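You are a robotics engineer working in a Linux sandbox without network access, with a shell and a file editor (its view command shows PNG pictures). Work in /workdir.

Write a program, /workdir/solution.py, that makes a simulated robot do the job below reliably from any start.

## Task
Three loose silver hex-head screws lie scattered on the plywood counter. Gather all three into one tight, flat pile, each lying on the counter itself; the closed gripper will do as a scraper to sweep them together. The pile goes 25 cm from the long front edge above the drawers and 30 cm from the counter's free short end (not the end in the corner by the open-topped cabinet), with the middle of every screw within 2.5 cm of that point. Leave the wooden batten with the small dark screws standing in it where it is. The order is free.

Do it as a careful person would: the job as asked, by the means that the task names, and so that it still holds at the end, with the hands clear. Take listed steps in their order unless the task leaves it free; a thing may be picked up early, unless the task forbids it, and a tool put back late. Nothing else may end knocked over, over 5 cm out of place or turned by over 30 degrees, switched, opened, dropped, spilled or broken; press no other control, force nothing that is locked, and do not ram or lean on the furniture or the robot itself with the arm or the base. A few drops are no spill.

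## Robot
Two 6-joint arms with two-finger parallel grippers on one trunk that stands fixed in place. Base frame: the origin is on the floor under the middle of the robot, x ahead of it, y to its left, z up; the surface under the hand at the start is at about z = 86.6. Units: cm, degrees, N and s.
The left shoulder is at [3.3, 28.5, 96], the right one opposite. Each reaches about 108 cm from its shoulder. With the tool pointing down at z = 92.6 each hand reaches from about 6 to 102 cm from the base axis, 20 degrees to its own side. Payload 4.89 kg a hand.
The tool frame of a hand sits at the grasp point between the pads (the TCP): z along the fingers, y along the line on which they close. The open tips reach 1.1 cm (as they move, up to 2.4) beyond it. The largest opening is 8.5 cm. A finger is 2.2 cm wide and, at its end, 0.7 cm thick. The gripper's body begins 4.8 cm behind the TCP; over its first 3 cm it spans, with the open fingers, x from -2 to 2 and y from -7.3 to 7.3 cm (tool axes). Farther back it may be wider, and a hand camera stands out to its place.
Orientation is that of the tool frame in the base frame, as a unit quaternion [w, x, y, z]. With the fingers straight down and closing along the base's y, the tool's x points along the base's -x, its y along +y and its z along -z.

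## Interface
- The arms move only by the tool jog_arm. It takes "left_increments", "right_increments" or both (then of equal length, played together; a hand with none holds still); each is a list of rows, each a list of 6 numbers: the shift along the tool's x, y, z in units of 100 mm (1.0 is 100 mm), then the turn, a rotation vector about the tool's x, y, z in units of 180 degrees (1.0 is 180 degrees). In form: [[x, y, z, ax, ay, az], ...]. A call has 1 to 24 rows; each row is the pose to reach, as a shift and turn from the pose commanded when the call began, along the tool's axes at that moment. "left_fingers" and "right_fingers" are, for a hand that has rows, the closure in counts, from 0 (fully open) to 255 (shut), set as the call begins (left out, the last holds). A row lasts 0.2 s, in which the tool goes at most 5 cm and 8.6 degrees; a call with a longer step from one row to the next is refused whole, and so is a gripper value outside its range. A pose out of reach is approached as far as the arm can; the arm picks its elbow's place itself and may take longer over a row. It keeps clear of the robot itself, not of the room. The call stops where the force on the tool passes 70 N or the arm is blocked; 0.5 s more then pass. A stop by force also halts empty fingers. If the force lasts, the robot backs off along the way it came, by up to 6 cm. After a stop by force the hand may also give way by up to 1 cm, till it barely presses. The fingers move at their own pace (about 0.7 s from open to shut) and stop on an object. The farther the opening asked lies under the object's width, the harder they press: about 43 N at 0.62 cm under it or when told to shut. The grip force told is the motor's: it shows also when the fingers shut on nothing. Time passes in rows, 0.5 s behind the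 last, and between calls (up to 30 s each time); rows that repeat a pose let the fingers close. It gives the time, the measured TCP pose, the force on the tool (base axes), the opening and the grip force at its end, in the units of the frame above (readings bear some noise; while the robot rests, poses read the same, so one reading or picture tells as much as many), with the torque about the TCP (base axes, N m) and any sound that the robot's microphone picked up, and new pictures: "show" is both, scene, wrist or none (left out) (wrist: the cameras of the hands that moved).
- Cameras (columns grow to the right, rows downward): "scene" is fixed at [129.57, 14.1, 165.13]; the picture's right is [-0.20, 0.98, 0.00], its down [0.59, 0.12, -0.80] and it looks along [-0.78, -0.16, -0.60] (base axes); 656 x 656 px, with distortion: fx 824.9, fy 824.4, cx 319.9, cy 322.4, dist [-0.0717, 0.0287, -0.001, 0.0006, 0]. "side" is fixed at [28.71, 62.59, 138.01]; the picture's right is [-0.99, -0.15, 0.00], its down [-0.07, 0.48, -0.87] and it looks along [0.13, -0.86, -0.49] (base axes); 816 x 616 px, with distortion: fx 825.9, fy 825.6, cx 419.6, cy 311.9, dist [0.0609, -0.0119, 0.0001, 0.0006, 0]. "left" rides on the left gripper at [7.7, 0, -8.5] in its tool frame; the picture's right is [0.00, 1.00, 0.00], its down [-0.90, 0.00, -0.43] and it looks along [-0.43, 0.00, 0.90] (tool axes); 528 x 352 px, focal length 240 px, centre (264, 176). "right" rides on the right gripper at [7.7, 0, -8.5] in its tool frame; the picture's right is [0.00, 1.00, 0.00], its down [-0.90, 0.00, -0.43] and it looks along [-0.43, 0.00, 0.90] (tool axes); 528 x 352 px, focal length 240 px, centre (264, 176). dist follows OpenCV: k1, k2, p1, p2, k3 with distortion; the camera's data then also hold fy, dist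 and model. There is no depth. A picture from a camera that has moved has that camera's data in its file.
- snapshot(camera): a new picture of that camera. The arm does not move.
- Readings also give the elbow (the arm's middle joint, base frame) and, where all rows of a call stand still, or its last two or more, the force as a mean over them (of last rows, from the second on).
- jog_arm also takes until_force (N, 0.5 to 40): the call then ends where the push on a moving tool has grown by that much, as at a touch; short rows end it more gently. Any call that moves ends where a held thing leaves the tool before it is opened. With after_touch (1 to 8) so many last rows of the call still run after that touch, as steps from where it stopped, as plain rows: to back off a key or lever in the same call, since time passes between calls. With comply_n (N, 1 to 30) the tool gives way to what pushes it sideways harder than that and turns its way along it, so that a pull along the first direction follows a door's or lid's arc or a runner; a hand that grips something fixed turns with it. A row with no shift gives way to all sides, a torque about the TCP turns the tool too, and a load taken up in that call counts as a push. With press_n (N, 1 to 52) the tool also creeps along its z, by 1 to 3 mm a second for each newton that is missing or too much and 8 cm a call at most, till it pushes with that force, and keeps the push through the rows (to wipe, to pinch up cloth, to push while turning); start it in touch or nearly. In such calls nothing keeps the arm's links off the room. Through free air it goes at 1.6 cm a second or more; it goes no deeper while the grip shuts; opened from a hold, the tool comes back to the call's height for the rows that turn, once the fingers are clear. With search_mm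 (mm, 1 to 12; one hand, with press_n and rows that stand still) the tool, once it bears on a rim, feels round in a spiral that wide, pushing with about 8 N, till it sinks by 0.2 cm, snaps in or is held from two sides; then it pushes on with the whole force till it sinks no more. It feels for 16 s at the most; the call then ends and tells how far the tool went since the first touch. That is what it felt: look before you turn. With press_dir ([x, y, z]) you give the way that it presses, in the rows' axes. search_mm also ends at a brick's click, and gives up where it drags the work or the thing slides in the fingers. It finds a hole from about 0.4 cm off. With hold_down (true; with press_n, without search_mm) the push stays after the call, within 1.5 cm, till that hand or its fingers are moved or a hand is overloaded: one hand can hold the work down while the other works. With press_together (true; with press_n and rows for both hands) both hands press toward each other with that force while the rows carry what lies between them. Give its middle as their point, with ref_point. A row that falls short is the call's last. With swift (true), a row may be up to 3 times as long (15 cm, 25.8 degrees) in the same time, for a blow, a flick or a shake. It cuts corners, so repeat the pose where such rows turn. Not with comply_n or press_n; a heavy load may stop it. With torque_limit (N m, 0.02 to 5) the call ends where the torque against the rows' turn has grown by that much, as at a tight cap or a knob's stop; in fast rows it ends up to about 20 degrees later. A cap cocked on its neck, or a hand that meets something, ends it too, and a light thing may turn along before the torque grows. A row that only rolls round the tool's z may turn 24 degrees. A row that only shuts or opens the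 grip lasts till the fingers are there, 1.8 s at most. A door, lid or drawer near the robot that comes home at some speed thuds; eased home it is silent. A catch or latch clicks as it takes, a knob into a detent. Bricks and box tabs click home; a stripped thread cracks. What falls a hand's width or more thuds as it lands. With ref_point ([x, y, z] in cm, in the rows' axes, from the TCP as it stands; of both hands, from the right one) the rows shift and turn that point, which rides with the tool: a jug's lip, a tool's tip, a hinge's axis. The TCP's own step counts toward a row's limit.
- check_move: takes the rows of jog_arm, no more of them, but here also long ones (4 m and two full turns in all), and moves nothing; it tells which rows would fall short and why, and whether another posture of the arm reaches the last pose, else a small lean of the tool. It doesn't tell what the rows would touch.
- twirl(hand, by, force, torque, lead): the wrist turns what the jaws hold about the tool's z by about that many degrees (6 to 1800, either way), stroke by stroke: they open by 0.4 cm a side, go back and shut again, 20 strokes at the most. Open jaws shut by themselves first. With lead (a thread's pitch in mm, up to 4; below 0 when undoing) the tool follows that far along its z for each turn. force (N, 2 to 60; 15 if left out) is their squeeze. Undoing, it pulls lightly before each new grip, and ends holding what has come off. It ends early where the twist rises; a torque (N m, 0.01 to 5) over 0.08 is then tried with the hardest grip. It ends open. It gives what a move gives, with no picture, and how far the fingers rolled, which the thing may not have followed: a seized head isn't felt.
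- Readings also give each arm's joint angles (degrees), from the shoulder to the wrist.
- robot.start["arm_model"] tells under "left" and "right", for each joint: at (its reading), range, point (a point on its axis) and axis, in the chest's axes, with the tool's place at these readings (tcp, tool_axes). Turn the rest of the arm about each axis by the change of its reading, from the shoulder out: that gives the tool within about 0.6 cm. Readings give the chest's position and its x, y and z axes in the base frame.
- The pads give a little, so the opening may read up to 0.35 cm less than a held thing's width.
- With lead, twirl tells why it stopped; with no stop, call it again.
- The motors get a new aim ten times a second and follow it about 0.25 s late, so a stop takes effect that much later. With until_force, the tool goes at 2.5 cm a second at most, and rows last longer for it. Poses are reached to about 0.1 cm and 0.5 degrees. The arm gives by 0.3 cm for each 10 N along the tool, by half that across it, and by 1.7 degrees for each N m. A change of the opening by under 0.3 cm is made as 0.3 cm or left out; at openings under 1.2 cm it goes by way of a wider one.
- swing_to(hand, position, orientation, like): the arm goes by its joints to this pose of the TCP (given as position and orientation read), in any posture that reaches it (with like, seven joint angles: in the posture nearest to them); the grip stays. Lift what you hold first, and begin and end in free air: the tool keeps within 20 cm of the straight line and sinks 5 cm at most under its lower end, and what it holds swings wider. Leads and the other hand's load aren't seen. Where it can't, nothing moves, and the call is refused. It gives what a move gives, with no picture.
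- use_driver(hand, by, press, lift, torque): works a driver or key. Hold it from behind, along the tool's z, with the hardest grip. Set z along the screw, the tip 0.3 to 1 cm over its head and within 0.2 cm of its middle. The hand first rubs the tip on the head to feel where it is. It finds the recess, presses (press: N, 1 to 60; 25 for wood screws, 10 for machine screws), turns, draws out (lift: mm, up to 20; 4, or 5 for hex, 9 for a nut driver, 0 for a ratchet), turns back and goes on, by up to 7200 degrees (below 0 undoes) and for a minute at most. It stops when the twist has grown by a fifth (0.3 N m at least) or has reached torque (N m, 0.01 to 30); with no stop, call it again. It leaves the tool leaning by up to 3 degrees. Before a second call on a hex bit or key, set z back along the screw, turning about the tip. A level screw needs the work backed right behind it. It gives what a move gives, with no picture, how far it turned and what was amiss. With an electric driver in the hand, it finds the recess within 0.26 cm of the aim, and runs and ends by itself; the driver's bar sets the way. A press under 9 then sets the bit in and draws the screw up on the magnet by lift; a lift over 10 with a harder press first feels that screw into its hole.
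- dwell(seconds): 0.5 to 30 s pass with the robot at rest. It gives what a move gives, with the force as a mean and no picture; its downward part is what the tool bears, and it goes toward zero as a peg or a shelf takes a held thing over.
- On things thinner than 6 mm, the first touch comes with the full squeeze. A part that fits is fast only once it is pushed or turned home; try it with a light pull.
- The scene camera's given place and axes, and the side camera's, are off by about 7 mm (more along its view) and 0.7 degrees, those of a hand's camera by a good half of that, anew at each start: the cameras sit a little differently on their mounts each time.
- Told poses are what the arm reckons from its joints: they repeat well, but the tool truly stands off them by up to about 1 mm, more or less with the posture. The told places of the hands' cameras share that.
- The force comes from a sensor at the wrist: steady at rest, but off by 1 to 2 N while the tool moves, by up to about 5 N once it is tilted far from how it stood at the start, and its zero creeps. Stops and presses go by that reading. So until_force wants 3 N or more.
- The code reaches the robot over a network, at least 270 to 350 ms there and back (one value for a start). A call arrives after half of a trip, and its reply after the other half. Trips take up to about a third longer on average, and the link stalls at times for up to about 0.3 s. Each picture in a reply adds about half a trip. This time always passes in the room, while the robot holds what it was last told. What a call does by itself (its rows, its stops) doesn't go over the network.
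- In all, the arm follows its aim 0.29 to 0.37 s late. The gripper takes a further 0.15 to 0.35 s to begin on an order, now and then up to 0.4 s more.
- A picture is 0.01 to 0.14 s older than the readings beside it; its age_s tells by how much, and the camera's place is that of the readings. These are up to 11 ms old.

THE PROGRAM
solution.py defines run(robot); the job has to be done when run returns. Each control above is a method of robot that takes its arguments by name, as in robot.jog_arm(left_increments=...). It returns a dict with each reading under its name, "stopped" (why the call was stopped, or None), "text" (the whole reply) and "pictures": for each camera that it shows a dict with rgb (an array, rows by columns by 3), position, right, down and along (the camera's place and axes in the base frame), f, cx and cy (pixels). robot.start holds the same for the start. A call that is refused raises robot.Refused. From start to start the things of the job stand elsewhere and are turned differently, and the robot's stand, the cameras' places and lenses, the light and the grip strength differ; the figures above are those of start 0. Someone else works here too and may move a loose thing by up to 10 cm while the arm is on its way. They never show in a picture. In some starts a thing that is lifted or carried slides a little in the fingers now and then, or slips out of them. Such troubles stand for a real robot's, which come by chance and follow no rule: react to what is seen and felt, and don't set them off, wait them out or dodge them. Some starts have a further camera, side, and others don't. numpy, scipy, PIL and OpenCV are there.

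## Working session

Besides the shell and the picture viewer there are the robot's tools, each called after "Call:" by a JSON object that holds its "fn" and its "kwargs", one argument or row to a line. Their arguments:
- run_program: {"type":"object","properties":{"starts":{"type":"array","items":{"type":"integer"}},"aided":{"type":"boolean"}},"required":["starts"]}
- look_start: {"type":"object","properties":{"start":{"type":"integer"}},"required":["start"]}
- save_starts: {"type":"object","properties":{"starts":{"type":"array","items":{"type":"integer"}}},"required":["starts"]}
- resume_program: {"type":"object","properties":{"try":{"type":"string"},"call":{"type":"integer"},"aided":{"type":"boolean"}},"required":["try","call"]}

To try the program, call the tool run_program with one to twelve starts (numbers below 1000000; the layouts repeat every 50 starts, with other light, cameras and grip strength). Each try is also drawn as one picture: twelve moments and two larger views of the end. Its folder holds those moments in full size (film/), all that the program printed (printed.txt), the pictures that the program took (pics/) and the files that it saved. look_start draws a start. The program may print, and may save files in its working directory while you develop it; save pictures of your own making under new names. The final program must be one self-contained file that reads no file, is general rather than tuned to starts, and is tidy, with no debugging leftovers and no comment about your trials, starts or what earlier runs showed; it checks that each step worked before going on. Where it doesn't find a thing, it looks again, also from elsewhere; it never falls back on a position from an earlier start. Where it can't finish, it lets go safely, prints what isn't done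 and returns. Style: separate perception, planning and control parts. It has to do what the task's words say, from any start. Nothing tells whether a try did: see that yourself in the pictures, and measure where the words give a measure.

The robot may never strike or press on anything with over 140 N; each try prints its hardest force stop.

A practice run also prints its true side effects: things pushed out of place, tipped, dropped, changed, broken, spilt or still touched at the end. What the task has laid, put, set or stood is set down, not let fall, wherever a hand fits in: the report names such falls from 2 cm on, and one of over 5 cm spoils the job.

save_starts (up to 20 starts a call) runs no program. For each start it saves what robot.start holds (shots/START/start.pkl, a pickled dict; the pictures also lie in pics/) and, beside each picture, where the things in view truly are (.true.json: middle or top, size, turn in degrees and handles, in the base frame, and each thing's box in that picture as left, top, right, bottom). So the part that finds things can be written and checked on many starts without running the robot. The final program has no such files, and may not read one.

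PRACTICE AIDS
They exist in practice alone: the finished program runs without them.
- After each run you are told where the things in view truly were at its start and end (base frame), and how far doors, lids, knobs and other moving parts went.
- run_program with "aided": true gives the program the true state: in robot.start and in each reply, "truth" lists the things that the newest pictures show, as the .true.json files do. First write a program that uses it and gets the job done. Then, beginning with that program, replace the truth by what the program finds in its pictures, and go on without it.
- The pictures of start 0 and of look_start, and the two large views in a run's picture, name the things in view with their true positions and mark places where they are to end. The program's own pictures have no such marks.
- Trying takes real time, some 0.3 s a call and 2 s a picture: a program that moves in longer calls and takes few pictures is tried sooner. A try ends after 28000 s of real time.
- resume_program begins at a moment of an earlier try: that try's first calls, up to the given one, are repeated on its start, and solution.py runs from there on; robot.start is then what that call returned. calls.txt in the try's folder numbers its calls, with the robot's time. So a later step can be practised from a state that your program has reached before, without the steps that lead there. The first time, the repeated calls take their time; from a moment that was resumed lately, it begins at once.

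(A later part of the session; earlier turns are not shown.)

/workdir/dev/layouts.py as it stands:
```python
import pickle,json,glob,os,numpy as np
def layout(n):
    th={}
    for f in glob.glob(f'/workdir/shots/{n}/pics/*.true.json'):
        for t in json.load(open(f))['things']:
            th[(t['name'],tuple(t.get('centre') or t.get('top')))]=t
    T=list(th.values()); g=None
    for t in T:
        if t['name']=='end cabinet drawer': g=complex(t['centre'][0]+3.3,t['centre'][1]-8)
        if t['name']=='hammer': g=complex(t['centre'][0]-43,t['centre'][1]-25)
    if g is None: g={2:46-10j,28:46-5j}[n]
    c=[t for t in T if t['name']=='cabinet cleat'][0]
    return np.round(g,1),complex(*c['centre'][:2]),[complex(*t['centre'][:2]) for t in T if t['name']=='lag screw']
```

```bash
cd /workdir && cat dev/p2_plan.py && cat dev/truthcounter.py && cat dev/aided_main.py && cat dev/build_aided.py
```

```text
# --------------------------------------------------------------------------
# Planning
# --------------------------------------------------------------------------
# Pushed broadside, a screw moves like a small car: straight on or along an
# arc, never sideways.  It turns when the finger bears off its balance point.

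SPACING = 1.45                  # between neighbours in the pile
TURN_RADII = (7.0, 10.0, 16.0)
TURN_LEVER = 7.5                # finger offset for each unit of curvature
LEAD_IN = 3.0                   # straight run into the pile
RUN_UP = 1.0                    # gap behind the screw where the finger comes down
CONTACT = FINGER_BACK + SHANK_RADIUS
STROKE_STEP = 0.5
LONGEST_STROKE = 11.0
WIDEST_TURN = np.radians(80)
EXTRA_STROKE_COST = 9.0


@dataclass
class Paths:
    """Paths of a screw's middle, one a row, made of pieces of constant curvature."""
    start: np.ndarray
    heading: np.ndarray
    lengths: np.ndarray
    bends: np.ndarray

    def __getitem__(self, rows):
        return Paths(self.start[rows], self.heading[rows], self.lengths[rows], self.bends[rows])

    @property
    def total(self):
        return self.lengths.sum(1)

    @property
    def effort(self):
        return self.total + 15 * (self.lengths * self.bends ** 2).sum(1)

    def at(self, along):
        """Places and headings at these distances (paths by samples) along the paths."""
        begins = np.cumsum(self.lengths, 1) - self.lengths
        done = np.clip(along[:, :, None] - begins[:, None], 0, self.lengths[:, None])
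        turns = done * self.bends[:, None]
        mean = self.heading[:, None, None] + np.cumsum(turns, 2) - turns / 2
        chords = done * np.sinc(turns / (2 * np.pi)) * unit(mean)
        return self.start[:, None] + chords.sum(2), self.heading[:, None] + turns.sum(2)


@dataclass
class Route:
    cost: float
    path: Paths         # what is to be pushed next
    arrives: bool       # whether that path ends in the slot


@dataclass
class Stroke:
    """The finger's way over the counter, and where it should leave the screw."""
    places: np.ndarray
    headings: np.ndarray
    outcome: Screw


def combinations(*choices):
    return [grid.ravel() for grid in np.meshgrid(*choices, indexing="ij")]


def join(start, heading, end, end_heading, radius, first, second, lead):
    """Arc, straight, arc and lead-in between poses; first and second are the arcs' senses."""
    between = (end + (1j * second * radius - lead) * unit(end_heading)
               - start - 1j * first * radius * unit(heading))
    across = (second - first) * radius
    square = np.abs(between) ** 2 - across ** 2
    straight = np.sqrt(np.maximum(square, 0))
    course = np.angle(between) - np.arctan2(across, straight)
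    turn_in = first * (course - heading) % (2 * np.pi)
    turn_out = second * (end_heading - course) % (2 * np.pi)
    lengths = np.stack([radius * turn_in, straight, radius * turn_out, lead], 1)
    bends = np.stack([first / radius, 0 * radius, second / radius, 0 * radius], 1)
    return Paths(start, heading, lengths, bends), (square >= 0) & (turn_in + turn_out < 4.5)


def shortfall_cost(clearance, wanted):
    """A cost for each sample that grows as the clearance shrinks, and forbids a collision."""
    return np.where(clearance < 0, np.inf, np.maximum(wanted - clearance, 0) ** 2)


def crowding(paths, counter, others, pile=()):
    """What each path costs for passing near things.  It may end against the pile."""
    along = paths.total[:, None] * np.linspace(0, 1, 32)
    middle, heading = paths.at(along)
    ahead = unit(heading)
    body = middle[..., None] + 1j * ahead[..., None] * np.linspace(-2.4, 2.4, 5)
    finger = middle - CONTACT * ahead
    finger[:, 0] -= RUN_UP * ahead[:, 0]

    def leaving(clearance):
        return clearance - np.minimum(clearance[:, :1] - 0.3, 0)

    cost = shortfall_cost(leaving(counter.room(body).min(2) - HEAD_RADIUS - 0.4), 2.0)
    cost += shortfall_cost(counter.finger_room(finger) - FINGER_RADIUS - 0.4, 2.5)
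    cost += shortfall_cost(counter.hand_room(finger, ahead), 2.0)
    docking = along > paths.total[:, None] - LEAD_IN
    for other, piled in [(o, False) for o in others] + [(o, True) for o in pile]:
        passing = shortfall_cost(leaving(other.distance(body).min(2) - 2 * HEAD_RADIUS), 1.5)
        cost += np.where(docking & piled, 0, passing)
        cost += shortfall_cost(other.distance(finger) - FINGER_RADIUS - HEAD_RADIUS, 0.6)
    return cost.mean(1) * (paths.total + 2)


def cheapest(paths, costs, counter, others, pile):
    """Cost and row of the best path, crowding included."""
    order = np.argsort(costs)
    best = (np.inf, None)
    for begin in range(0, min(len(order), 1500), 50):
        rows = order[begin:begin + 50]
        if costs[rows[0]] >= best[0]:
            break
        totals = costs[rows] + crowding(paths[rows], counter, others, pile)
        if totals.min() < best[0]:
            best = (totals.min(), rows[totals.argmin()])
    return best


def direct_route(screw, slot, arrivals, counter, others, pile):
    """The best way into the slot with the finger staying on one side of the screw."""
    side, arrival, aside, askew, lead, radius, first, second = combinations(
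        (-1, 1), arrivals, np.linspace(-0.75, 0.75, 7), np.radians([-10, -5, 0, 5, 10]),
        (0.0, LEAD_IN / 2, LEAD_IN), TURN_RADII, (-1, 1), (-1, 1))
    paths, valid = join(np.full(len(side), screw.middle), screw.angle + side * np.pi / 2,
                        slot + 1j * aside * unit(arrival), arrival + askew,
                        radius, first, second, lead)
    costs = paths.effort + (aside / 0.3) ** 2 + (askew / 0.07) ** 2 + (2.0 if pile else 1.0) * (LEAD_IN - lead)
    cost, row = cheapest(paths, np.where(valid, costs, np.inf), counter, others, pile)
    return Route(cost, None if row is None else paths[[row]], True)


def shunting_route(screw, slot, arrivals, counter, others, pile):
    """The best way into the slot that begins with a stroke to turn the screw or make room."""
    side, bend, length = combinations(
        (-1, 1), np.linspace(-1, 1, 5) / TURN_RADII[0], (2.5, 4.5, 6.5, 8.5, 11.0, 14.0))
    shunts = Paths(np.full(len(side), screw.middle), screw.angle + side * np.pi / 2,
                   length[:, None], bend[:, None])
    shunt_costs = EXTRA_STROKE_COST + shunts.effort + crowding(shunts, counter, [*others, *pile])
    ends, headings = shunts.at(length[:, None])
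    shunt, reverse, arrival, radius, first, second = combinations(
        np.arange(len(side)), (0, np.pi), arrivals, TURN_RADII, (-1, 1), (-1, 1))
    paths, valid = join(ends[shunt, 0], headings[shunt, 0] + reverse, slot, arrival,
                        radius, first, second, np.full(len(shunt), LEAD_IN))
    costs = np.where(valid, shunt_costs[shunt] + paths.effort, np.inf)
    cost, row = cheapest(paths, costs, counter, others, pile)
    return Route(cost, None if row is None else shunts[[shunt[row]]], False)


def best_route(*problem):
    return min(direct_route(*problem), shunting_route(*problem), key=lambda route: route.cost)


def broadside_stroke(screw, route):
    """The next stroke of a route; a long one stops short of the slot for another look."""
    path = route.path
    length = path.total[0]
    if route.arrives and length > LEAD_IN + 3.5:
        length -= LEAD_IN + 1.5
    length /= np.ceil(length / min(LONGEST_STROKE, WIDEST_TURN * TURN_RADII[0] + 1))
    along = np.linspace(0, length, int(np.ceil(length / STROKE_STEP)) + 1)
    middle, heading = (values[0] for values in path.at(along[None]))
    bend = ndimage.uniform_filter1d(np.gradient(heading, along), 3, mode="nearest")
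    head_side = np.sign(np.sin(screw.angle - heading[0]))
    toward_head = np.minimum(BALANCE - head_side * TURN_LEVER * bend, 1.3)
    finger = middle + (1j * head_side * toward_head - CONTACT) * unit(heading)
    return Stroke(np.r_[finger[0] - RUN_UP * unit(heading[0]), finger], np.r_[heading[0], heading],
                  Screw(middle[-1], screw.angle + heading[-1] - heading[0]))


def straight_stroke(screw, heading, length, counter, others):
    """A straight push on the screw's side or end, begun where the finger has room."""
    ahead = unit(heading)
    lengthwise = abs(np.cos(heading - screw.angle)) > 0.7
    if lengthwise:
        touch = screw.middle - (HALF_LENGTH + FINGER_BACK) * ahead
    else:
        touch = screw.middle + BALANCE * unit(screw.angle) - CONTACT * ahead
    for run_up in np.arange(RUN_UP, 7.0, 0.5):
        begin = touch - run_up * ahead
        if all(other.distance(begin) > FINGER_RADIUS + HEAD_RADIUS for other in others):
            break
    else:
        return None
    count = int(np.ceil((run_up + length) / STROKE_STEP)) + 1
    places = np.linspace(begin, touch + length * ahead, count)
    outcome = Screw(screw.middle + length * ahead, screw.angle)
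    ends = outcome.middle + np.array([-2.4, 2.4]) * unit(screw.angle)
    if (counter.finger_room(places).min() < FINGER_RADIUS
            or counter.hand_room(places, ahead).min() < 0
            or counter.room(ends).min() < HEAD_RADIUS + 0.4):
        return None
    return Stroke(places, np.full(count, heading), outcome)


class Planner:
    """Builds the pile: one screw on the goal, then one against either side of it."""

    def __init__(self, counter):
        self.counter = counter
        self.layout = None

    def reconsider(self):
        self.layout = None

    def next_stroke(self, screws):
        """The screw to push and its stroke, or None when the pile is complete."""
        goal = self.counter.goal
        core = min(range(len(screws)), key=lambda k: abs(screws[k].middle - goal))
        rest = [k for k in range(len(screws)) if k != core]
        normal = screws[core].angle + np.pi / 2
        off = (screws[core].middle - goal) * unit(-normal)
        flanked = any(abs(screws[k].middle - goal) < 3.0 for k in rest)
        if abs(off.real) > (1.2 if flanked else 0.4) or abs(off.imag) > 0.9:
            return self._place_core(screws, core, normal, flanked)

        options = []
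        for sides in itertools.permutations(rest):
            jobs = [self._job(screws, k, goal - SPACING * unit(arrival), [arrival], [core])
                    for k, arrival in zip(sides, (normal, normal + np.pi))]
            jobs = [job for job in jobs if job is not None]
            if not jobs:
                return None
            options.append((sum(min(job[0], 500) for job in jobs), min(jobs, key=lambda job: job[0])))
        return self._feasible(screws, min(options, key=lambda option: option[0])[1])

    def _place_core(self, screws, nearest, normal, flanked):
        goal = self.counter.goal
        if flanked or abs(screws[nearest].middle - goal) < 2.0:
            self.layout = (nearest, normal)
        elif self.layout is None:
            self.layout = self._choose_layout(screws)
        core, normal = self.layout
        return self._feasible(screws, self._job(screws, core, goal, [normal, normal + np.pi], []))

    def _choose_layout(self, screws):
        """The screw to begin with and the pile's direction that make for the least pushing."""
        goal, options = self.counter.goal, []
        for normal in np.radians(np.arange(0, 180, 15)):
            pile = [Screw(goal, normal + np.pi / 2)]
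            arrivals = [normal, normal + np.pi]
            flank = [[best_route(screw, goal - SPACING * unit(arrival), [arrival],
                                 self.counter, [], pile).cost for arrival in arrivals]
                     for screw in screws]
            for core, screw in enumerate(screws):
                a, b = (k for k in range(len(screws)) if k != core)
                cost = best_route(screw, goal, arrivals, self.counter, [screws[a], screws[b]], []).cost
                flanks = np.minimum([[flank[a][0], flank[b][1]], [flank[a][1], flank[b][0]]], 200)
                options.append((min(cost, 500) + flanks.sum(1).min(), core, normal))
        return min(options)[1:]

    def _job(self, screws, index, slot, arrivals, pile):
        """Cost, screw and next stroke toward the slot, or None if the screw is in it."""
        screw = screws[index]
        neighbours = [other for k, other in enumerate(screws) if k != index]
        normal = arrivals[0] + wrap(screw.angle + np.pi / 2 - arrivals[0], np.pi)
        way = (slot - screw.middle) * unit(-normal)
        parallel = abs(normal - arrivals[0]) < np.radians(25)
        if parallel and (-0.9 if pile else -1.6) < way.real < 1.6 and abs(way.imag) < 3.5:
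            if abs(way.imag) > 0.9:
                heading, length = normal + np.sign(way.imag) * np.pi / 2, abs(way.imag)
            elif way.real > 0.25 or (not pile and way.real < -0.25):
                heading, length = normal + np.pi * (way.real < 0), abs(way.real)
            else:
                return None
            stroke = straight_stroke(screw, heading, length, self.counter, neighbours)
            if stroke is not None:
                return length, index, stroke
        route = best_route(screw, slot, arrivals, self.counter,
                           [other for k, other in enumerate(screws) if k != index and k not in pile],
                           [screws[k] for k in pile])
        return route.cost, index, None if route.path is None else broadside_stroke(screw, route)

    def _feasible(self, screws, job):
        """The job's stroke or, if it has none, a push that gets a hemmed-in screw into the open."""
        _, index, stroke = job
        if stroke is not None:
            return index, stroke
        self.reconsider()
        screw = screws[index]
        others = [other for k, other in enumerate(screws) if k != index]
        strokes = [straight_stroke(screw, screw.angle + turn * np.pi / 2, 4.0, self.counter, others)
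                   for turn in range(4)]
        strokes = [stroke for stroke in strokes if stroke is not None]
        if not strokes:
            raise Stuck("a screw lies where the fingers cannot get behind it")

        def openness(stroke):
            place = stroke.outcome.middle
            return min(self.counter.room(place), *(other.distance(place) + 2 for other in others))
        return index, max(strokes, key=openness)


class TruthCounter:
    def __init__(s,goal,cleat,yaw):
        s.goal=goal; s.cleat=cleat; s.yaw=yaw
    def batten(s,p):
        l=(np.asarray(p)-s.cleat)*unit(-s.yaw); a=np.abs(l.real)-22.5; b=np.abs(l.imag)-4.45
        return np.hypot(np.maximum(a,0),np.maximum(b,0))
    def room(s,p):
        p=np.asarray(p); return np.minimum(s.finger_room(p),p.real-(s.goal.real-21))
    def finger_room(s,p):
        p=np.asarray(p); return np.minimum(np.minimum(s.batten(p),p.imag-(s.goal.imag-20)),s.goal.real+36-p.real)
    def hand_room(s,p,ahead): return s.goal.real+36-np.asarray(p).real-5-2.5*np.abs(np.real(ahead))
    def camera_room(s,p,yaws): return s.goal.real+36-(p-9*unit(yaws)).real-3
import pickle
def things(r):
    T=r['truth']; return T['things'] if isinstance(T,dict) else T
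def run(robot):
    left=Hand(robot,'left'); hand=Scraper(robot,'right'); log=[]
    T=things(robot.start); D=np.radians
    g=GOALS[tuple(np.round(robot.start['left_position'][:2],0))]
    def photo(tag,pose):
        p=hand.photograph(np.array(pose,float)); log.append((tag,p,things(hand.reading),hand.pose.copy()))
    left.move([42,55,118,0,0]); hand.shut()
    photo('v1',[45,-10,116,0,D(25)])
    corner=g-25-30j
    photo('corner',[corner.real+2+3.4,corner.imag+2,102,0,D(25)])
    photo('v2',[55,-5,115,0,0])
    photo('v3',[56,-3,115,D(165),0])
    T=things(hand.reading)+T
    c=[t for t in T if t['name']=='cabinet cleat'][0]; C=TruthCounter(g,complex(*c['centre'][:2]),D(c['yaw']))
    screws=[Screw(complex(*t['centre'][:2]),D(290)) for t in things(hand.reading) if t['name']=='lag screw']; print(screws)
    def update():
        S=[t for t in things(hand.reading) if t['name']=='lag screw']
        a,b=linear_sum_assignment([[abs(complex(*t['centre'][:2])-s.middle) for t in S] for s in screws])
        for i,j in zip(a,b):
            m=complex(*S[j]['centre'][:2])
            if len(S)<3 and abs(m-screws[i].middle)>4: continue
            screws[i]=Screw(m,screws[i].angle+wrap(D(S[j]['yaw'])-screws[i].angle,np.pi))
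    def look(tag,place,yaw):
        photo(tag,hand.over(place+2*unit(yaw),HOVER,yaw)); update()
    P=Planner(C); k,st=P.next_stroke(screws)
    for yaw in (165,75,-15): look('cal',screws[k].middle,D(yaw))
    print('level',hand.feel_level(g),hand.level)
    last=None
    for it in range(25):
        job=P.next_stroke(screws)
        if job is None: break
        k,st=job
        if k!=last:
            look('new',screws[k].middle,hand.yaws_for(st,C)[0]); last=k; continue
        ok=hand.sweep(st,C); before=list(screws); screws[k]=st.outcome
        look('after',st.outcome.middle,hand.pose[3])
        e=(screws[k].middle-st.outcome.middle)*unit(-st.headings[-1])
        print(k,ok,'t %.0f len %.1f turn %.0f err n %.2f lat %.2f ang %.0f'%(hand.reading['time'],np.abs(np.diff(st.places)).sum(),np.degrees(st.outcome.angle-before[k].angle),e.real,e.imag,np.degrees(screws[k].angle-st.outcome.angle)),[(complex(np.round(s.middle-g,1)),round(np.degrees(s.angle))) for s in screws])
    for yaw in (0,90): look('final',g,D(yaw))
    hand.rise(20); photo('end',hand.pose)
    print('FINAL',[round(abs(s.middle-g),2) for s in screws])
    pickle.dump(log,open('log.pkl','wb'))
exec(open('/workdir/dev/layouts.py').read())
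G={}
for n in range(40):
    s=pickle.load(open(f'/workdir/shots/{n}/start.pkl','rb')); k=tuple(float(v) for v in np.round(s['left_position'][:2],0))
    if k in G and G[k]!=layout(n)[0]: print('clash',n)
    else: G[k]=complex(layout(n)[0])
src=''.join(open(f'/workdir/dev/{f}.py').read() for f in('p0_head','p2_plan','p3_ctrl','truthcounter','aided_main'))
open('/workdir/solution.py','w').write(src+f'\nGOALS={G!r}\n')
```

```bash
cd /workdir && cat dev/rect.py dev/grid.py dev/layouts.py; python3 -c "
import pickle
L=pickle.load(open('runs/008_start0/log.pkl','rb'))
for t,p,T,pose in L: print(t,[round(float(x),1) for x in pose],[x['name'] for x in T])
p=L[0][1]; print({k:v for k,v in p.items() if k!='rgb'}); print(L[0][2])
"; nproc; free -g
```

```text
import pickle,sys,numpy as np,cv2
def project(p,P):
    d=P-p['position']; x=d@p['right']; y=d@p['down']; z=d@p['along']
    x=x/z;y=y/z
    if 'dist' in p:
        k1,k2,p1,p2,k3=p['dist']; r2=x*x+y*y; g=1+k1*r2+k2*r2**2+k3*r2**3
        x,y=x*g+2*p1*x*y+p2*(r2+2*x*x),y*g+p1*(r2+2*y*y)+2*p2*x*y
    u=p['cx']+p['f']*x; v=p['cy']+p.get('fy',p['f'])*y
    u[z<=0]=-1
    return u,v
def rect(p,x0=15,x1=100,y0=-55,y1=30,s=8,z=86.6):
    X,Y=np.meshgrid(np.arange(x1,x0,-1/s),np.arange(y1,y0,-1/s),indexing='ij')
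    u,v=project(p,np.stack([X,Y,X*0+z],-1))
    im=cv2.remap(p['rgb'],u.astype('f4'),v.astype('f4'),cv2.INTER_LINEAR)[...,::-1].copy()
    for x in range(20,100,10): cv2.putText(im,str(x),(0,int((x1-x)*s)),0,.4,(0,255,255)); cv2.line(im,(0,int((x1-x)*s)),(im.shape[1],int((x1-x)*s)),(0,255,255))
    for y in range(-50,30,10): cv2.putText(im,str(y),(int((y1-y)*s),12),0,.4,(0,255,255)); cv2.line(im,(int((y1-y)*s),0),(int((y1-y)*s),im.shape[0]),(0,255,255))
    return im
if __name__=='__main__':
    s=pickle.load(open(f'shots/{sys.argv[1]}/start.pkl','rb'))
    cv2.imwrite('dev/r.png',np.hstack([rect(s['pictures'][c]) for c in ('scene','side','right')]))
import sys,cv2,numpy as np,os
cols=int(sys.argv[1]); sc=float(sys.argv[2]); ims=[]
for f in sys.argv[3:]:
    im=cv2.imread(f); im=cv2.resize(im,None,fx=sc,fy=sc,interpolation=cv2.INTER_CUBIC if sc>1 else cv2.INTER_AREA)
    cv2.putText(im,os.path.basename(f)[:14],(5,16),0,0.5,(0,255,255),1); ims.append(im)
H=max(i.shape[0] for i in ims); W=max(i.shape[1] for i in ims)
ims=[cv2.copyMakeBorder(i,0,H-i.shape[0],0,W-i.shape[1],0) for i in ims]
while len(ims)%cols: ims.append(ims[0]*0)
cv2.imwrite('dev/g.png',np.vstack([np.hstack(ims[i:i+cols]) for i in range(0,len(ims),cols)]))
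import pickle,json,glob,os,numpy as np
def layout(n):
    th={}
    for f in glob.glob(f'/workdir/shots/{n}/pics/*.true.json'):
        for t in json.load(open(f))['things']:
            th[(t['name'],tuple(t.get('centre') or t.get('top')))]=t
    T=list(th.values()); g=None
    for t in T:
        if t['name']=='end cabinet drawer': g=complex(t['centre'][0]+3.3,t['centre'][1]-8)
        if t['name']=='hammer': g=complex(t['centre'][0]-43,t['centre'][1]-25)
    if g is None: g={2:46-10j,28:46-5j}[n]
    c=[t for t in T if t['name']=='cabinet cleat'][0]
    return np.round(g,1),complex(*c['centre'][:2]),[complex(*t['centre'][:2]) for t in T if t['name']=='lag screw']
v1 [45.0, -10.0, 116.0, -0.0, 0.4] ['lag screw', 'lag screw', 'lag screw', 'fourth cleat screw', 'third cleat screw', 'first cleat screw', 'cabinet cleat', 'second cleat screw', 'end cabinet drawer', 'knob cabinet top drawer']
corner [31.4, -37.9, 101.8, -0.0, 0.4] ['lag screw', 'lag screw', 'lag screw', 'fourth cleat screw', 'third cleat screw', 'cabinet cleat', 'second cleat screw']
v2 [55.0, -5.0, 115.0, 0.0, 0.0] ['lag screw', 'lag screw', 'lag screw', 'fourth cleat screw', 'first cleat screw', 'third cleat screw', 'second cleat screw', 'cabinet cleat', 'end cabinet drawer']
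v3 [56.0, -3.0, 115.0, 2.9, -0.0] ['lag screw', 'lag screw', 'lag screw', 'first cleat screw', 'fourth cleat screw', 'third cleat screw', 'second cleat screw', 'cabinet cleat', 'end cabinet drawer', 'knob cabinet top drawer']
cal [36.9, -8.0, 98.0, 2.9, -0.0] ['lag screw', 'lag screw', 'lag screw', 'end cabinet drawer', 'fourth cleat screw', 'first cleat screw', 'third cleat screw', 'second cleat screw', 'cabinet cleat']
cal [39.3, -6.7, 98.0, 1.3, -0.0] ['lag screw', 'lag screw', 'lag screw', 'end cabinet drawer', 'first cleat screw', 'fourth cleat screw', 'third cleat screw', 'second cleat screw', 'cabinet cleat']
cal [40.8, -9.1, 98.0, -0.3, -0.0] ['lag screw', 'lag screw', 'lag screw', 'end cabinet drawer', 'fourth cleat screw', 'first cleat screw', 'third cleat screw', 'second cleat screw', 'cabinet cleat']
new [39.5, -10.5, 97.9, -1.2, 0.0] ['lag screw', 'lag screw', 'lag screw', 'end cabinet drawer', 'fourth cleat screw', 'first cleat screw', 'third cleat screw', 'cabinet cleat', 'second cleat screw']
after [46.1, -11.6, 97.9, -1.8, -0.0] ['lag screw', 'lag screw', 'lag screw', 'end cabinet drawer', 'fourth cleat screw', 'first cleat screw', 'third cleat screw', 'second cleat screw', 'cabinet cleat']
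after [50.8, -11.8, 97.9, -1.7, 0.0] ['lag screw', 'lag screw', 'lag screw', 'end cabinet drawer', 'first cleat screw', 'fourth cleat screw', 'third cleat screw', 'second cleat screw', 'cabinet cleat']
new [66.3, -4.8, 97.9, -1.2, 0.0] ['lag screw', 'lag screw', 'lag screw', 'first cleat screw', 'fourth cleat screw', 'end cabinet drawer', 'second cleat screw', 'third cleat screw', 'cabinet cleat', 'hammer']
after [63.2, -7.8, 98.0, -0.6, 0.0] ['lag screw', 'lag screw', 'lag screw', 'first cleat screw', 'end cabinet drawer', 'fourth cleat screw', 'third cleat screw', 'second cleat screw', 'cabinet cleat']
after [57.4, -11.9, 97.9, -1.4, 0.0] ['lag screw', 'lag screw', 'lag screw', 'end cabinet drawer', 'first cleat screw', 'fourth cleat screw', 'third cleat screw', 'second cleat screw', 'cabinet cleat']
after [52.3, -11.9, 97.9, -1.7, 0.0] ['lag screw', 'lag screw', 'lag screw', 'end cabinet drawer', 'first cleat screw', 'fourth cleat screw', 'third cleat screw', 'second cleat screw', 'cabinet cleat']
new [39.8, 6.5, 98.0, -1.2, 0.0] ['lag screw', 'lag screw', 'lag screw', 'first cleat screw', 'second cleat screw', 'end cabinet drawer', 'fourth cleat screw', 'cabinet cleat', 'third cleat screw']
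after [36.6, 2.1, 98.0, -0.1, 0.0] ['lag screw', 'lag screw', 'lag screw', 'first cleat screw', 'end cabinet drawer', 'fourth cleat screw', 'second cleat screw', 'third cleat screw', 'cabinet cleat']
after [43.4, 3.4, 97.9, 0.7, -0.0] ['lag screw', 'lag screw', 'lag screw', 'first cleat screw', 'end cabinet drawer', 'second cleat screw', 'fourth cleat screw', 'cabinet cleat', 'third cleat screw']
after [47.5, -6.1, 97.9, 0.7, -0.0] ['lag screw', 'lag screw', 'lag screw', 'end cabinet drawer', 'first cleat screw', 'fourth cleat screw', 'second cleat screw', 'third cleat screw', 'cabinet cleat']
after [50.1, -7.7, 97.9, 1.3, 0.0] ['lag screw', 'lag screw', 'lag screw', 'end cabinet drawer', 'first cleat screw', 'fourth cleat screw', 'third cleat screw', 'second cleat screw', 'cabinet cleat']
final [53.0, -10.0, 98.0, -0.0, 0.0] ['lag screw', 'lag screw', 'lag screw', 'end cabinet drawer', 'first cleat screw', 'fourth cleat screw', 'third cleat screw', 'second cleat screw', 'cabinet cleat']
final [51.0, -8.0, 98.0, 1.6, -0.0] ['lag screw', 'lag screw', 'lag screw', 'end cabinet drawer', 'first cleat screw', 'fourth cleat screw', 'third cleat screw', 'second cleat screw', 'cabinet cleat']
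end [50.9, -8.0, 108.9, 1.6, -0.0] ['lag screw', 'lag screw', 'lag screw', 'first cleat screw', 'fourth cleat screw', 'third cleat screw', 'end cabinet drawer', 'second cleat screw', 'cabinet cleat']
{'position': array([ 41.56, -10.02, 127.04]), 'right': array([-1.4e-03,  1.0e+00, -7.0e-04]), 'down': array([1.    , 0.0014, 0.0068]), 'along': array([ 6.8e-03, -7.0e-04, -1.0e+00]), 'f': 239.6, 'cx': 264.0, 'cy': 176.0, 'age_s': 0.03}
[{'name': 'lag screw', 'centre': [38.8, -8.6, 87.3], 'size': [6.0, 1.6, 1.6], 'yaw': 110.0, 'tilt': 2, 'foot_top_z': [86.4, 88.2]}, {'name': 'lag screw', 'centre': [39.2, 8.4, 87.3], 'size': [6.0, 1.6, 1.6], 'yaw': 110.0, 'tilt': 2, 'foot_top_z': [86.4, 88.2]}, {'name': 'lag screw', 'centre': [65.6, -2.9, 87.3], 'size': [6.0, 1.6, 1.6], 'yaw': 110.0, 'tilt': 2, 'foot_top_z': [86.4, 88.2]}, {'name': 'fourth cleat screw', 'centre': [54.2, 46.2, 92.2], 'moves': 'slides', 'axis': [0.0, 0.0, -1.0], 'now': 0.0, 'shut_open': [0.0, 1.8]}, {'name': 'third cleat screw', 'centre': [54.7, 36.2, 92.2], 'moves': 'slides', 'axis': [0.0, 0.0, -1.0], 'now': 0.0, 'shut_open': [0.0, 1.8]}, {'name': 'first cleat screw', 'centre': [55.8, 16.2, 92.2], 'moves': 'slides', 'axis': [0.0, 0.0, -1.0], 'now': 0.0, 'shut_open': [0.0, 1.8]}, {'name': 'cabinet cleat', 'centre': [55.0, 31.2, 88.5], 'size': [45.0, 8.9, 3.8], 'yaw': 93.0, 'tilt': 0, 'foot_top_z': [86.6, 90.4]}, {'name': 'second cleat screw', 'centre': [55.3, 26.2, 92.2], 'moves': 'slides', 'axis': [0.0, 0.0, -1.0], 'now': 0.0, 'shut_open': [0.0, 1.8]}, {'name': 'end cabinet drawer', 'centre': [47.7, -2.0, 74.4], 'handles': [[24.7, -2.0, 76.5]], 'moves': 'slides', 'axis': [-1.0, 0.0, 0.0], 'now': 0.0, 'shut_open': [0.0, 42.0]}, {'name': 'knob cabinet top drawer', 'centre': [47.9, 54.0, 75.6], 'handles': [[24.7,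 54.0, 77.5]], 'moves': 'slides', 'axis': [-1.0, 0.0, 0.0], 'now': 0.0, 'shut_open': [0.0, 42.0]}]
2
               total        used        free      shared  buff/cache   available
Mem:               3           0           3           0           0           3
Swap:              0           0           0
```

```bash
cd /workdir && python3 - <<'E'
import pickle,cv2,numpy as np
for n in (0,):
    L=pickle.load(open(f'runs/008_start{n}/log.pkl','rb'))
    ims=[p['rgb'][...,::-1].copy() for t,p,T,pose in L[:9]]
    g=np.vstack([np.hstack(ims[i:i+3]) for i in (0,3,6)])
    cv2.imwrite('dev/g.png',g)
E
```

```text
(no output)
```

View /workdir/dev/g.png

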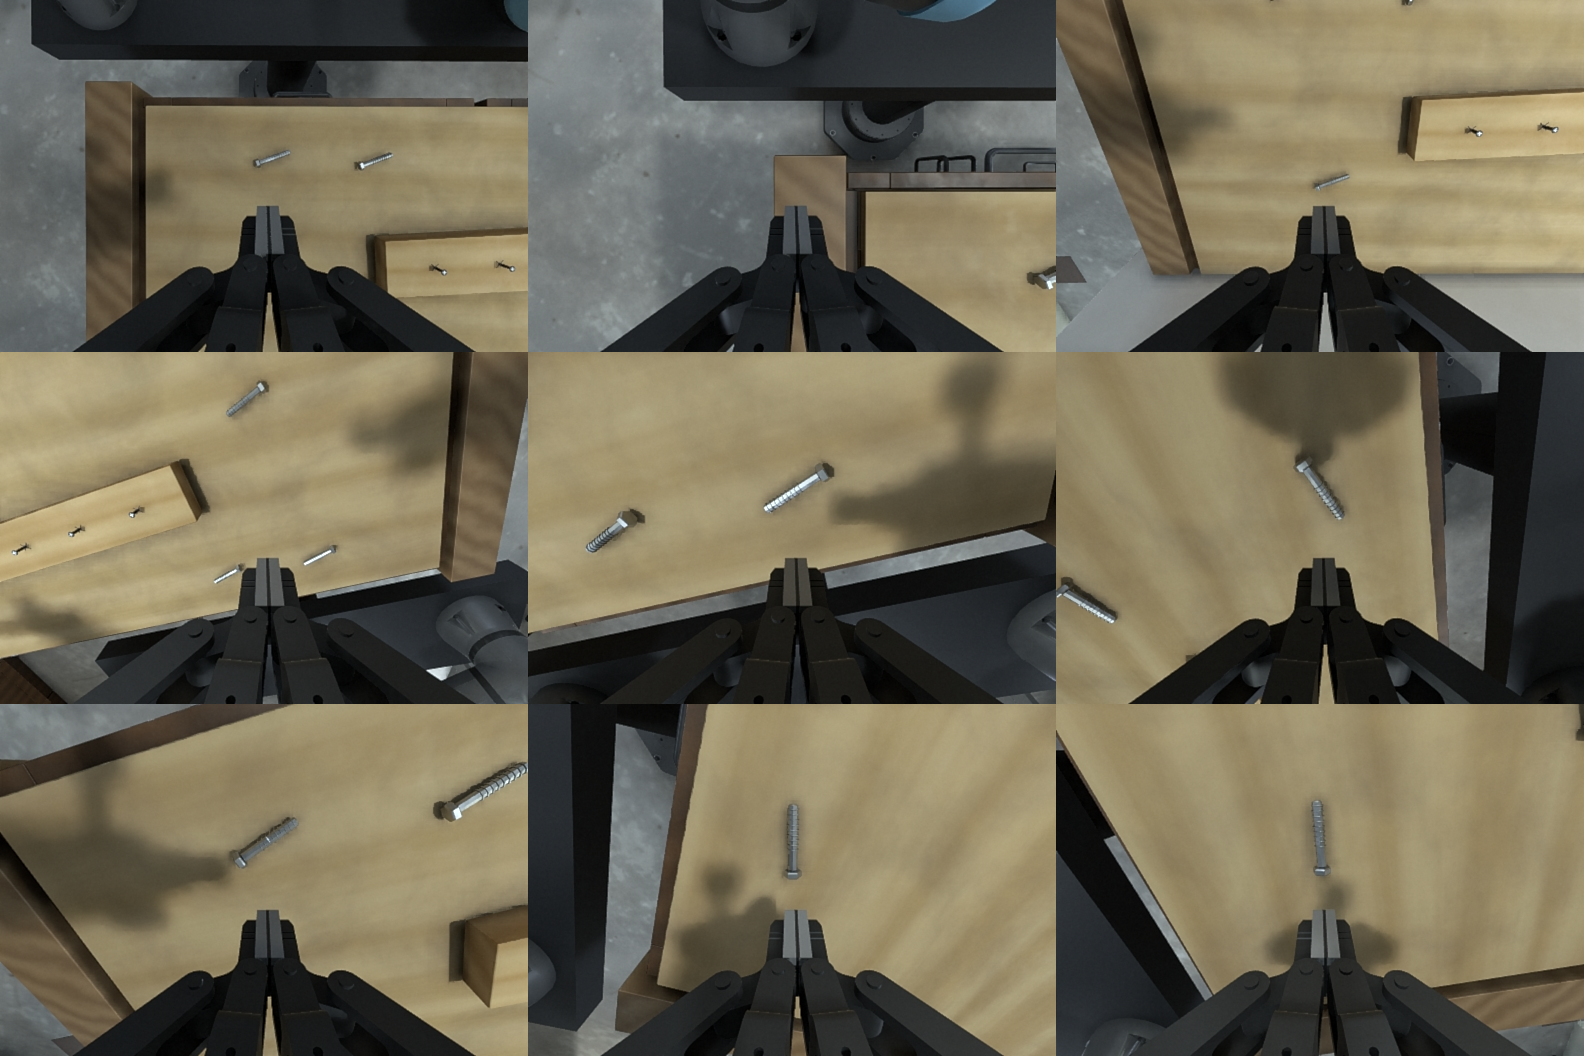

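```bash
cd /workdir && python3 - <<'E'
import pickle,cv2,numpy as np
rows=[]
for n in range(1,8):
    L=pickle.load(open(f'runs/008_start{n}/log.pkl','rb'))
    ims=[p['rgb'][...,::-1].copy() for t,p,T,pose in L[:2]]+[L[-2][1]['rgb'][...,::-1].copy()]
    rows.append(np.hstack(ims))
cv2.imwrite('dev/g.png',np.vstack(rows[:4]));cv2.imwrite('dev/z.png',np.vstack(rows[4:]))
E
```

```text
(no output)
```

View /workdir/dev/g.png

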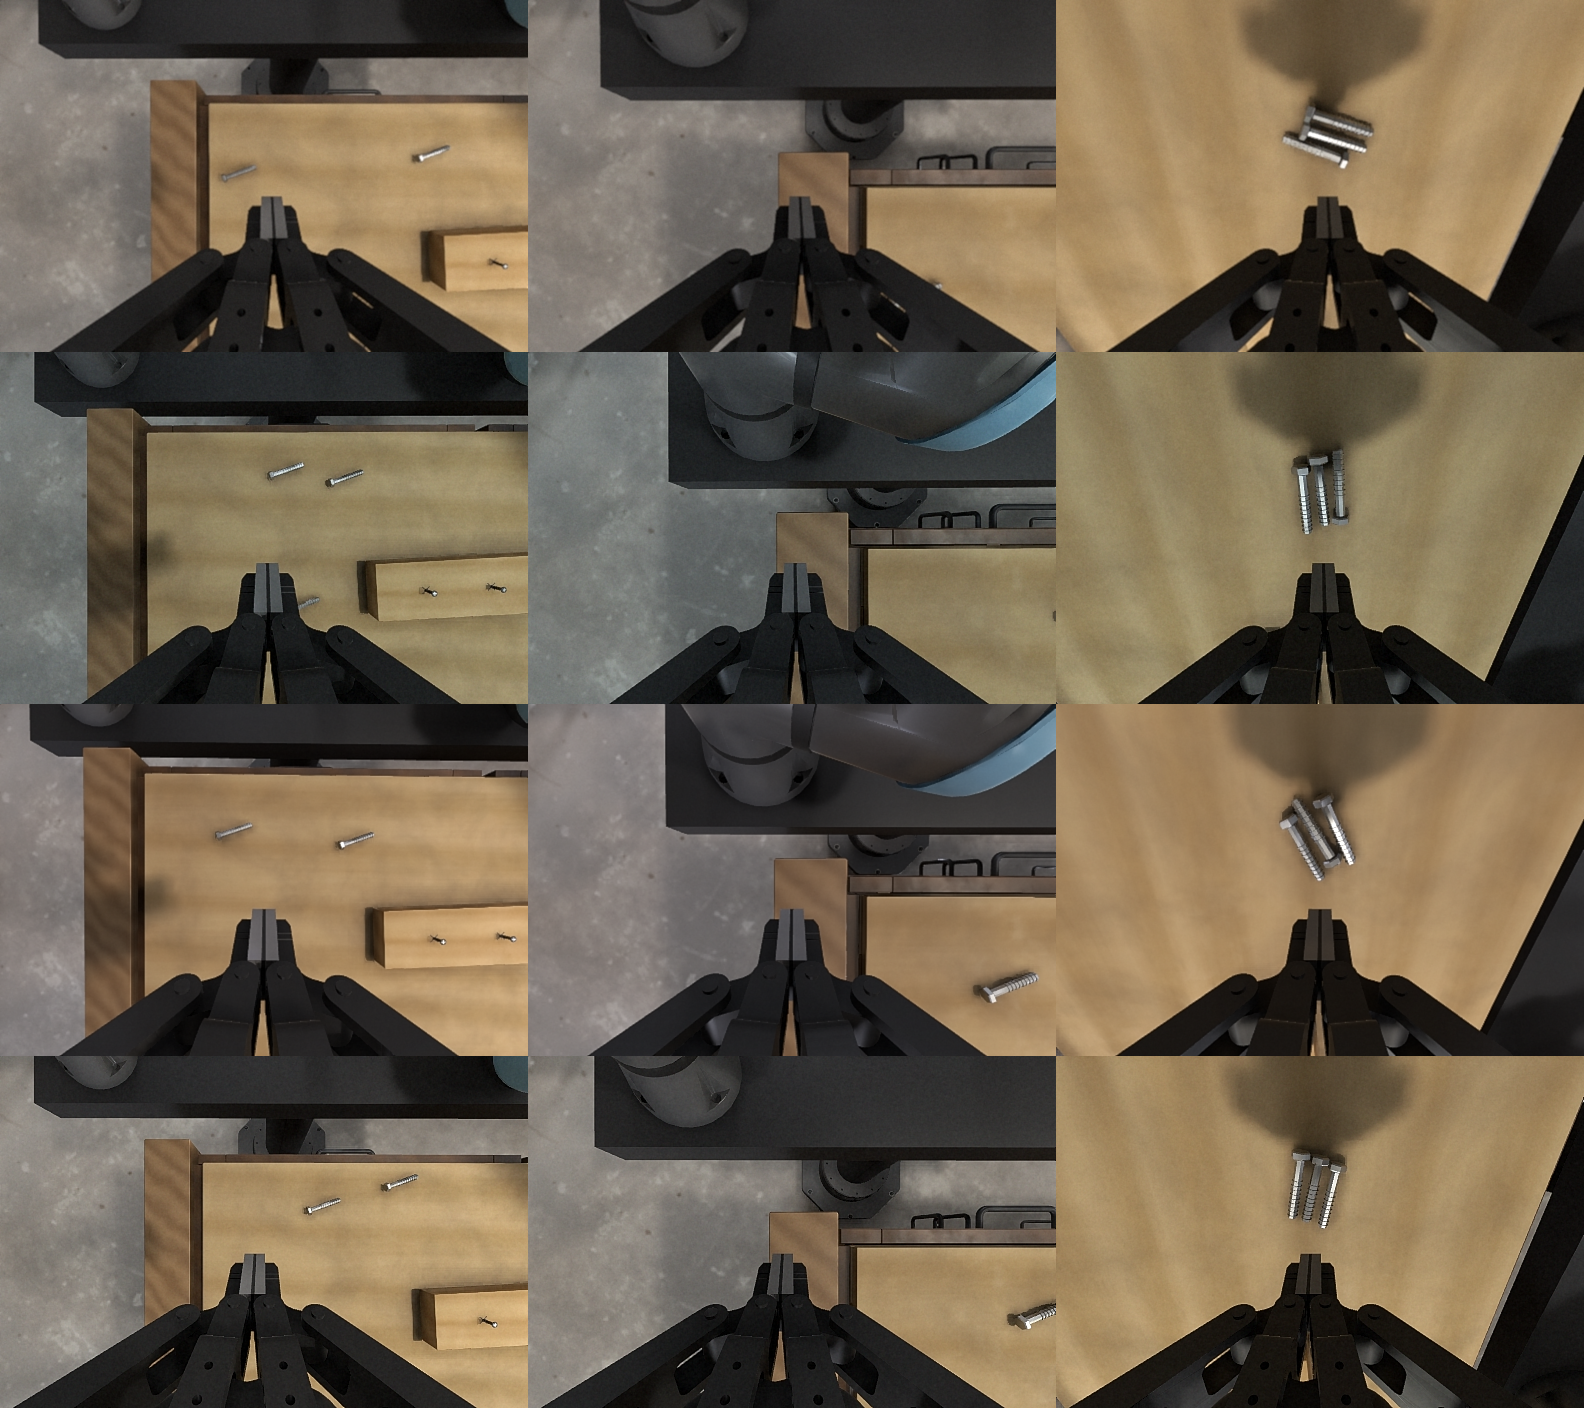

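View /workdir/dev/z.png

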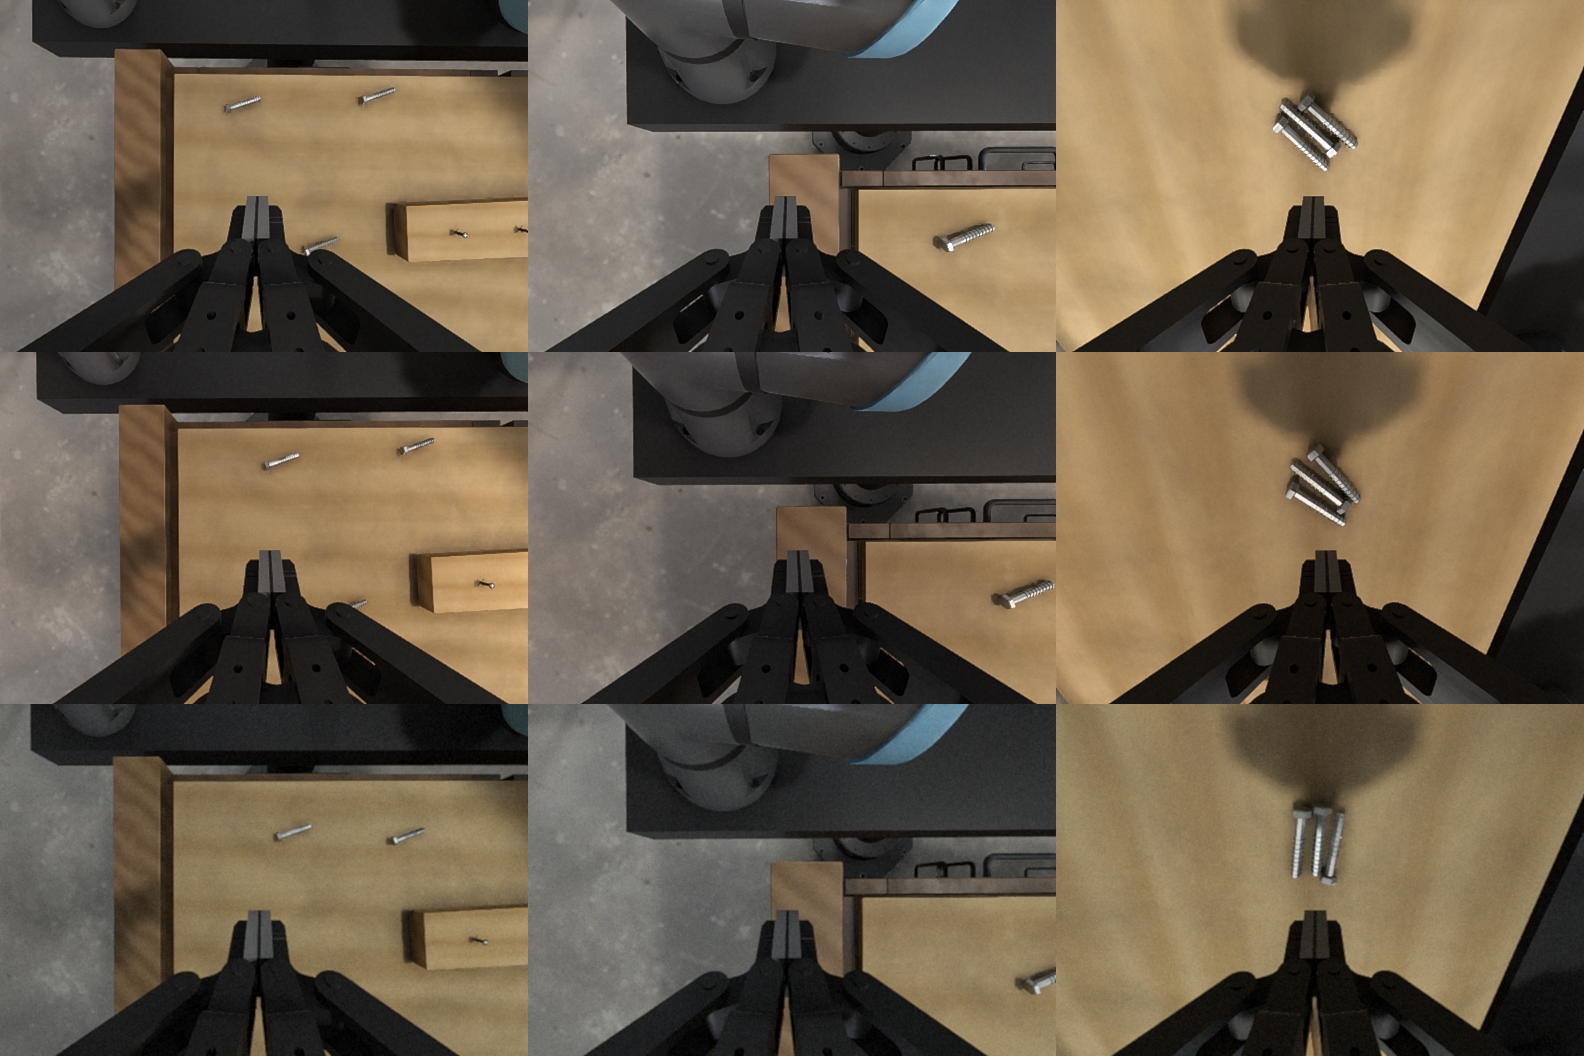

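```bash
cd /workdir && python3 - <<'E'
import pickle,cv2,numpy as np
exec(open('dev/layouts.py').read())
def ray(p,u,v):
    d=p['along']+p['right']*(u-p['cx'])/p['f']+p['down']*(v-p['cy'])/p['f']; return p['position'],d/np.linalg.norm(d)
def tri(R):
    A=sum(np.eye(3)-np.outer(d,d) for o,d in R); b=sum((np.eye(3)-np.outer(d,d))@o for o,d in R); return np.linalg.solve(A,b)
pts={0:((85,81),(774-528,156)),1:((150,81),(779-528,153)),2:((87,409-352),(776-528,513-352)),3:((83,747-704),(774-528,858-704)),4:((144,1139-1056),(769-528,1212-1056))}
for n,(a,b) in pts.items():
    L=pickle.load(open(f'runs/008_start{n}/log.pkl','rb'))
    print(n,tri([ray(L[0][1],*a),ray(L[1][1],*b)]).round(2),layout(n)[0]-25-30j)
ims=[]
for n in (0,3,7):
    L=pickle.load(open(f'runs/008_start{n}/log.pkl','rb'))
    row=[]
    for i in (0,4,-2):
        rgb=L[i][1]['rgb'].astype('f4'); rgb=cv2.GaussianBlur(rgb,(0,0),0.7)
        w=(np.log(rgb[...,0]+6)+np.log(rgb[...,1]+6))/2-np.log(rgb[...,2]+6)
        row.append(cv2.applyColorMap(np.clip((w+0.15)/0.8*255,0,255).astype('u1'),cv2.COLORMAP_TURBO))
    ims.append(np.hstack(row))
cv2.imwrite('dev/g.png',np.vstack(ims))
E
```

```text
0 [ 26.14 -39.76  87.22] (26-40j)
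1 [ 25.8  -29.56  86.17] (26-30j)
2 [ 21.7  -39.81  86.14] (21-40j)
3 [ 20.62 -39.77  87.53] (21-40j)
4 [ 26.07 -30.57  85.69] (26-30j)
```

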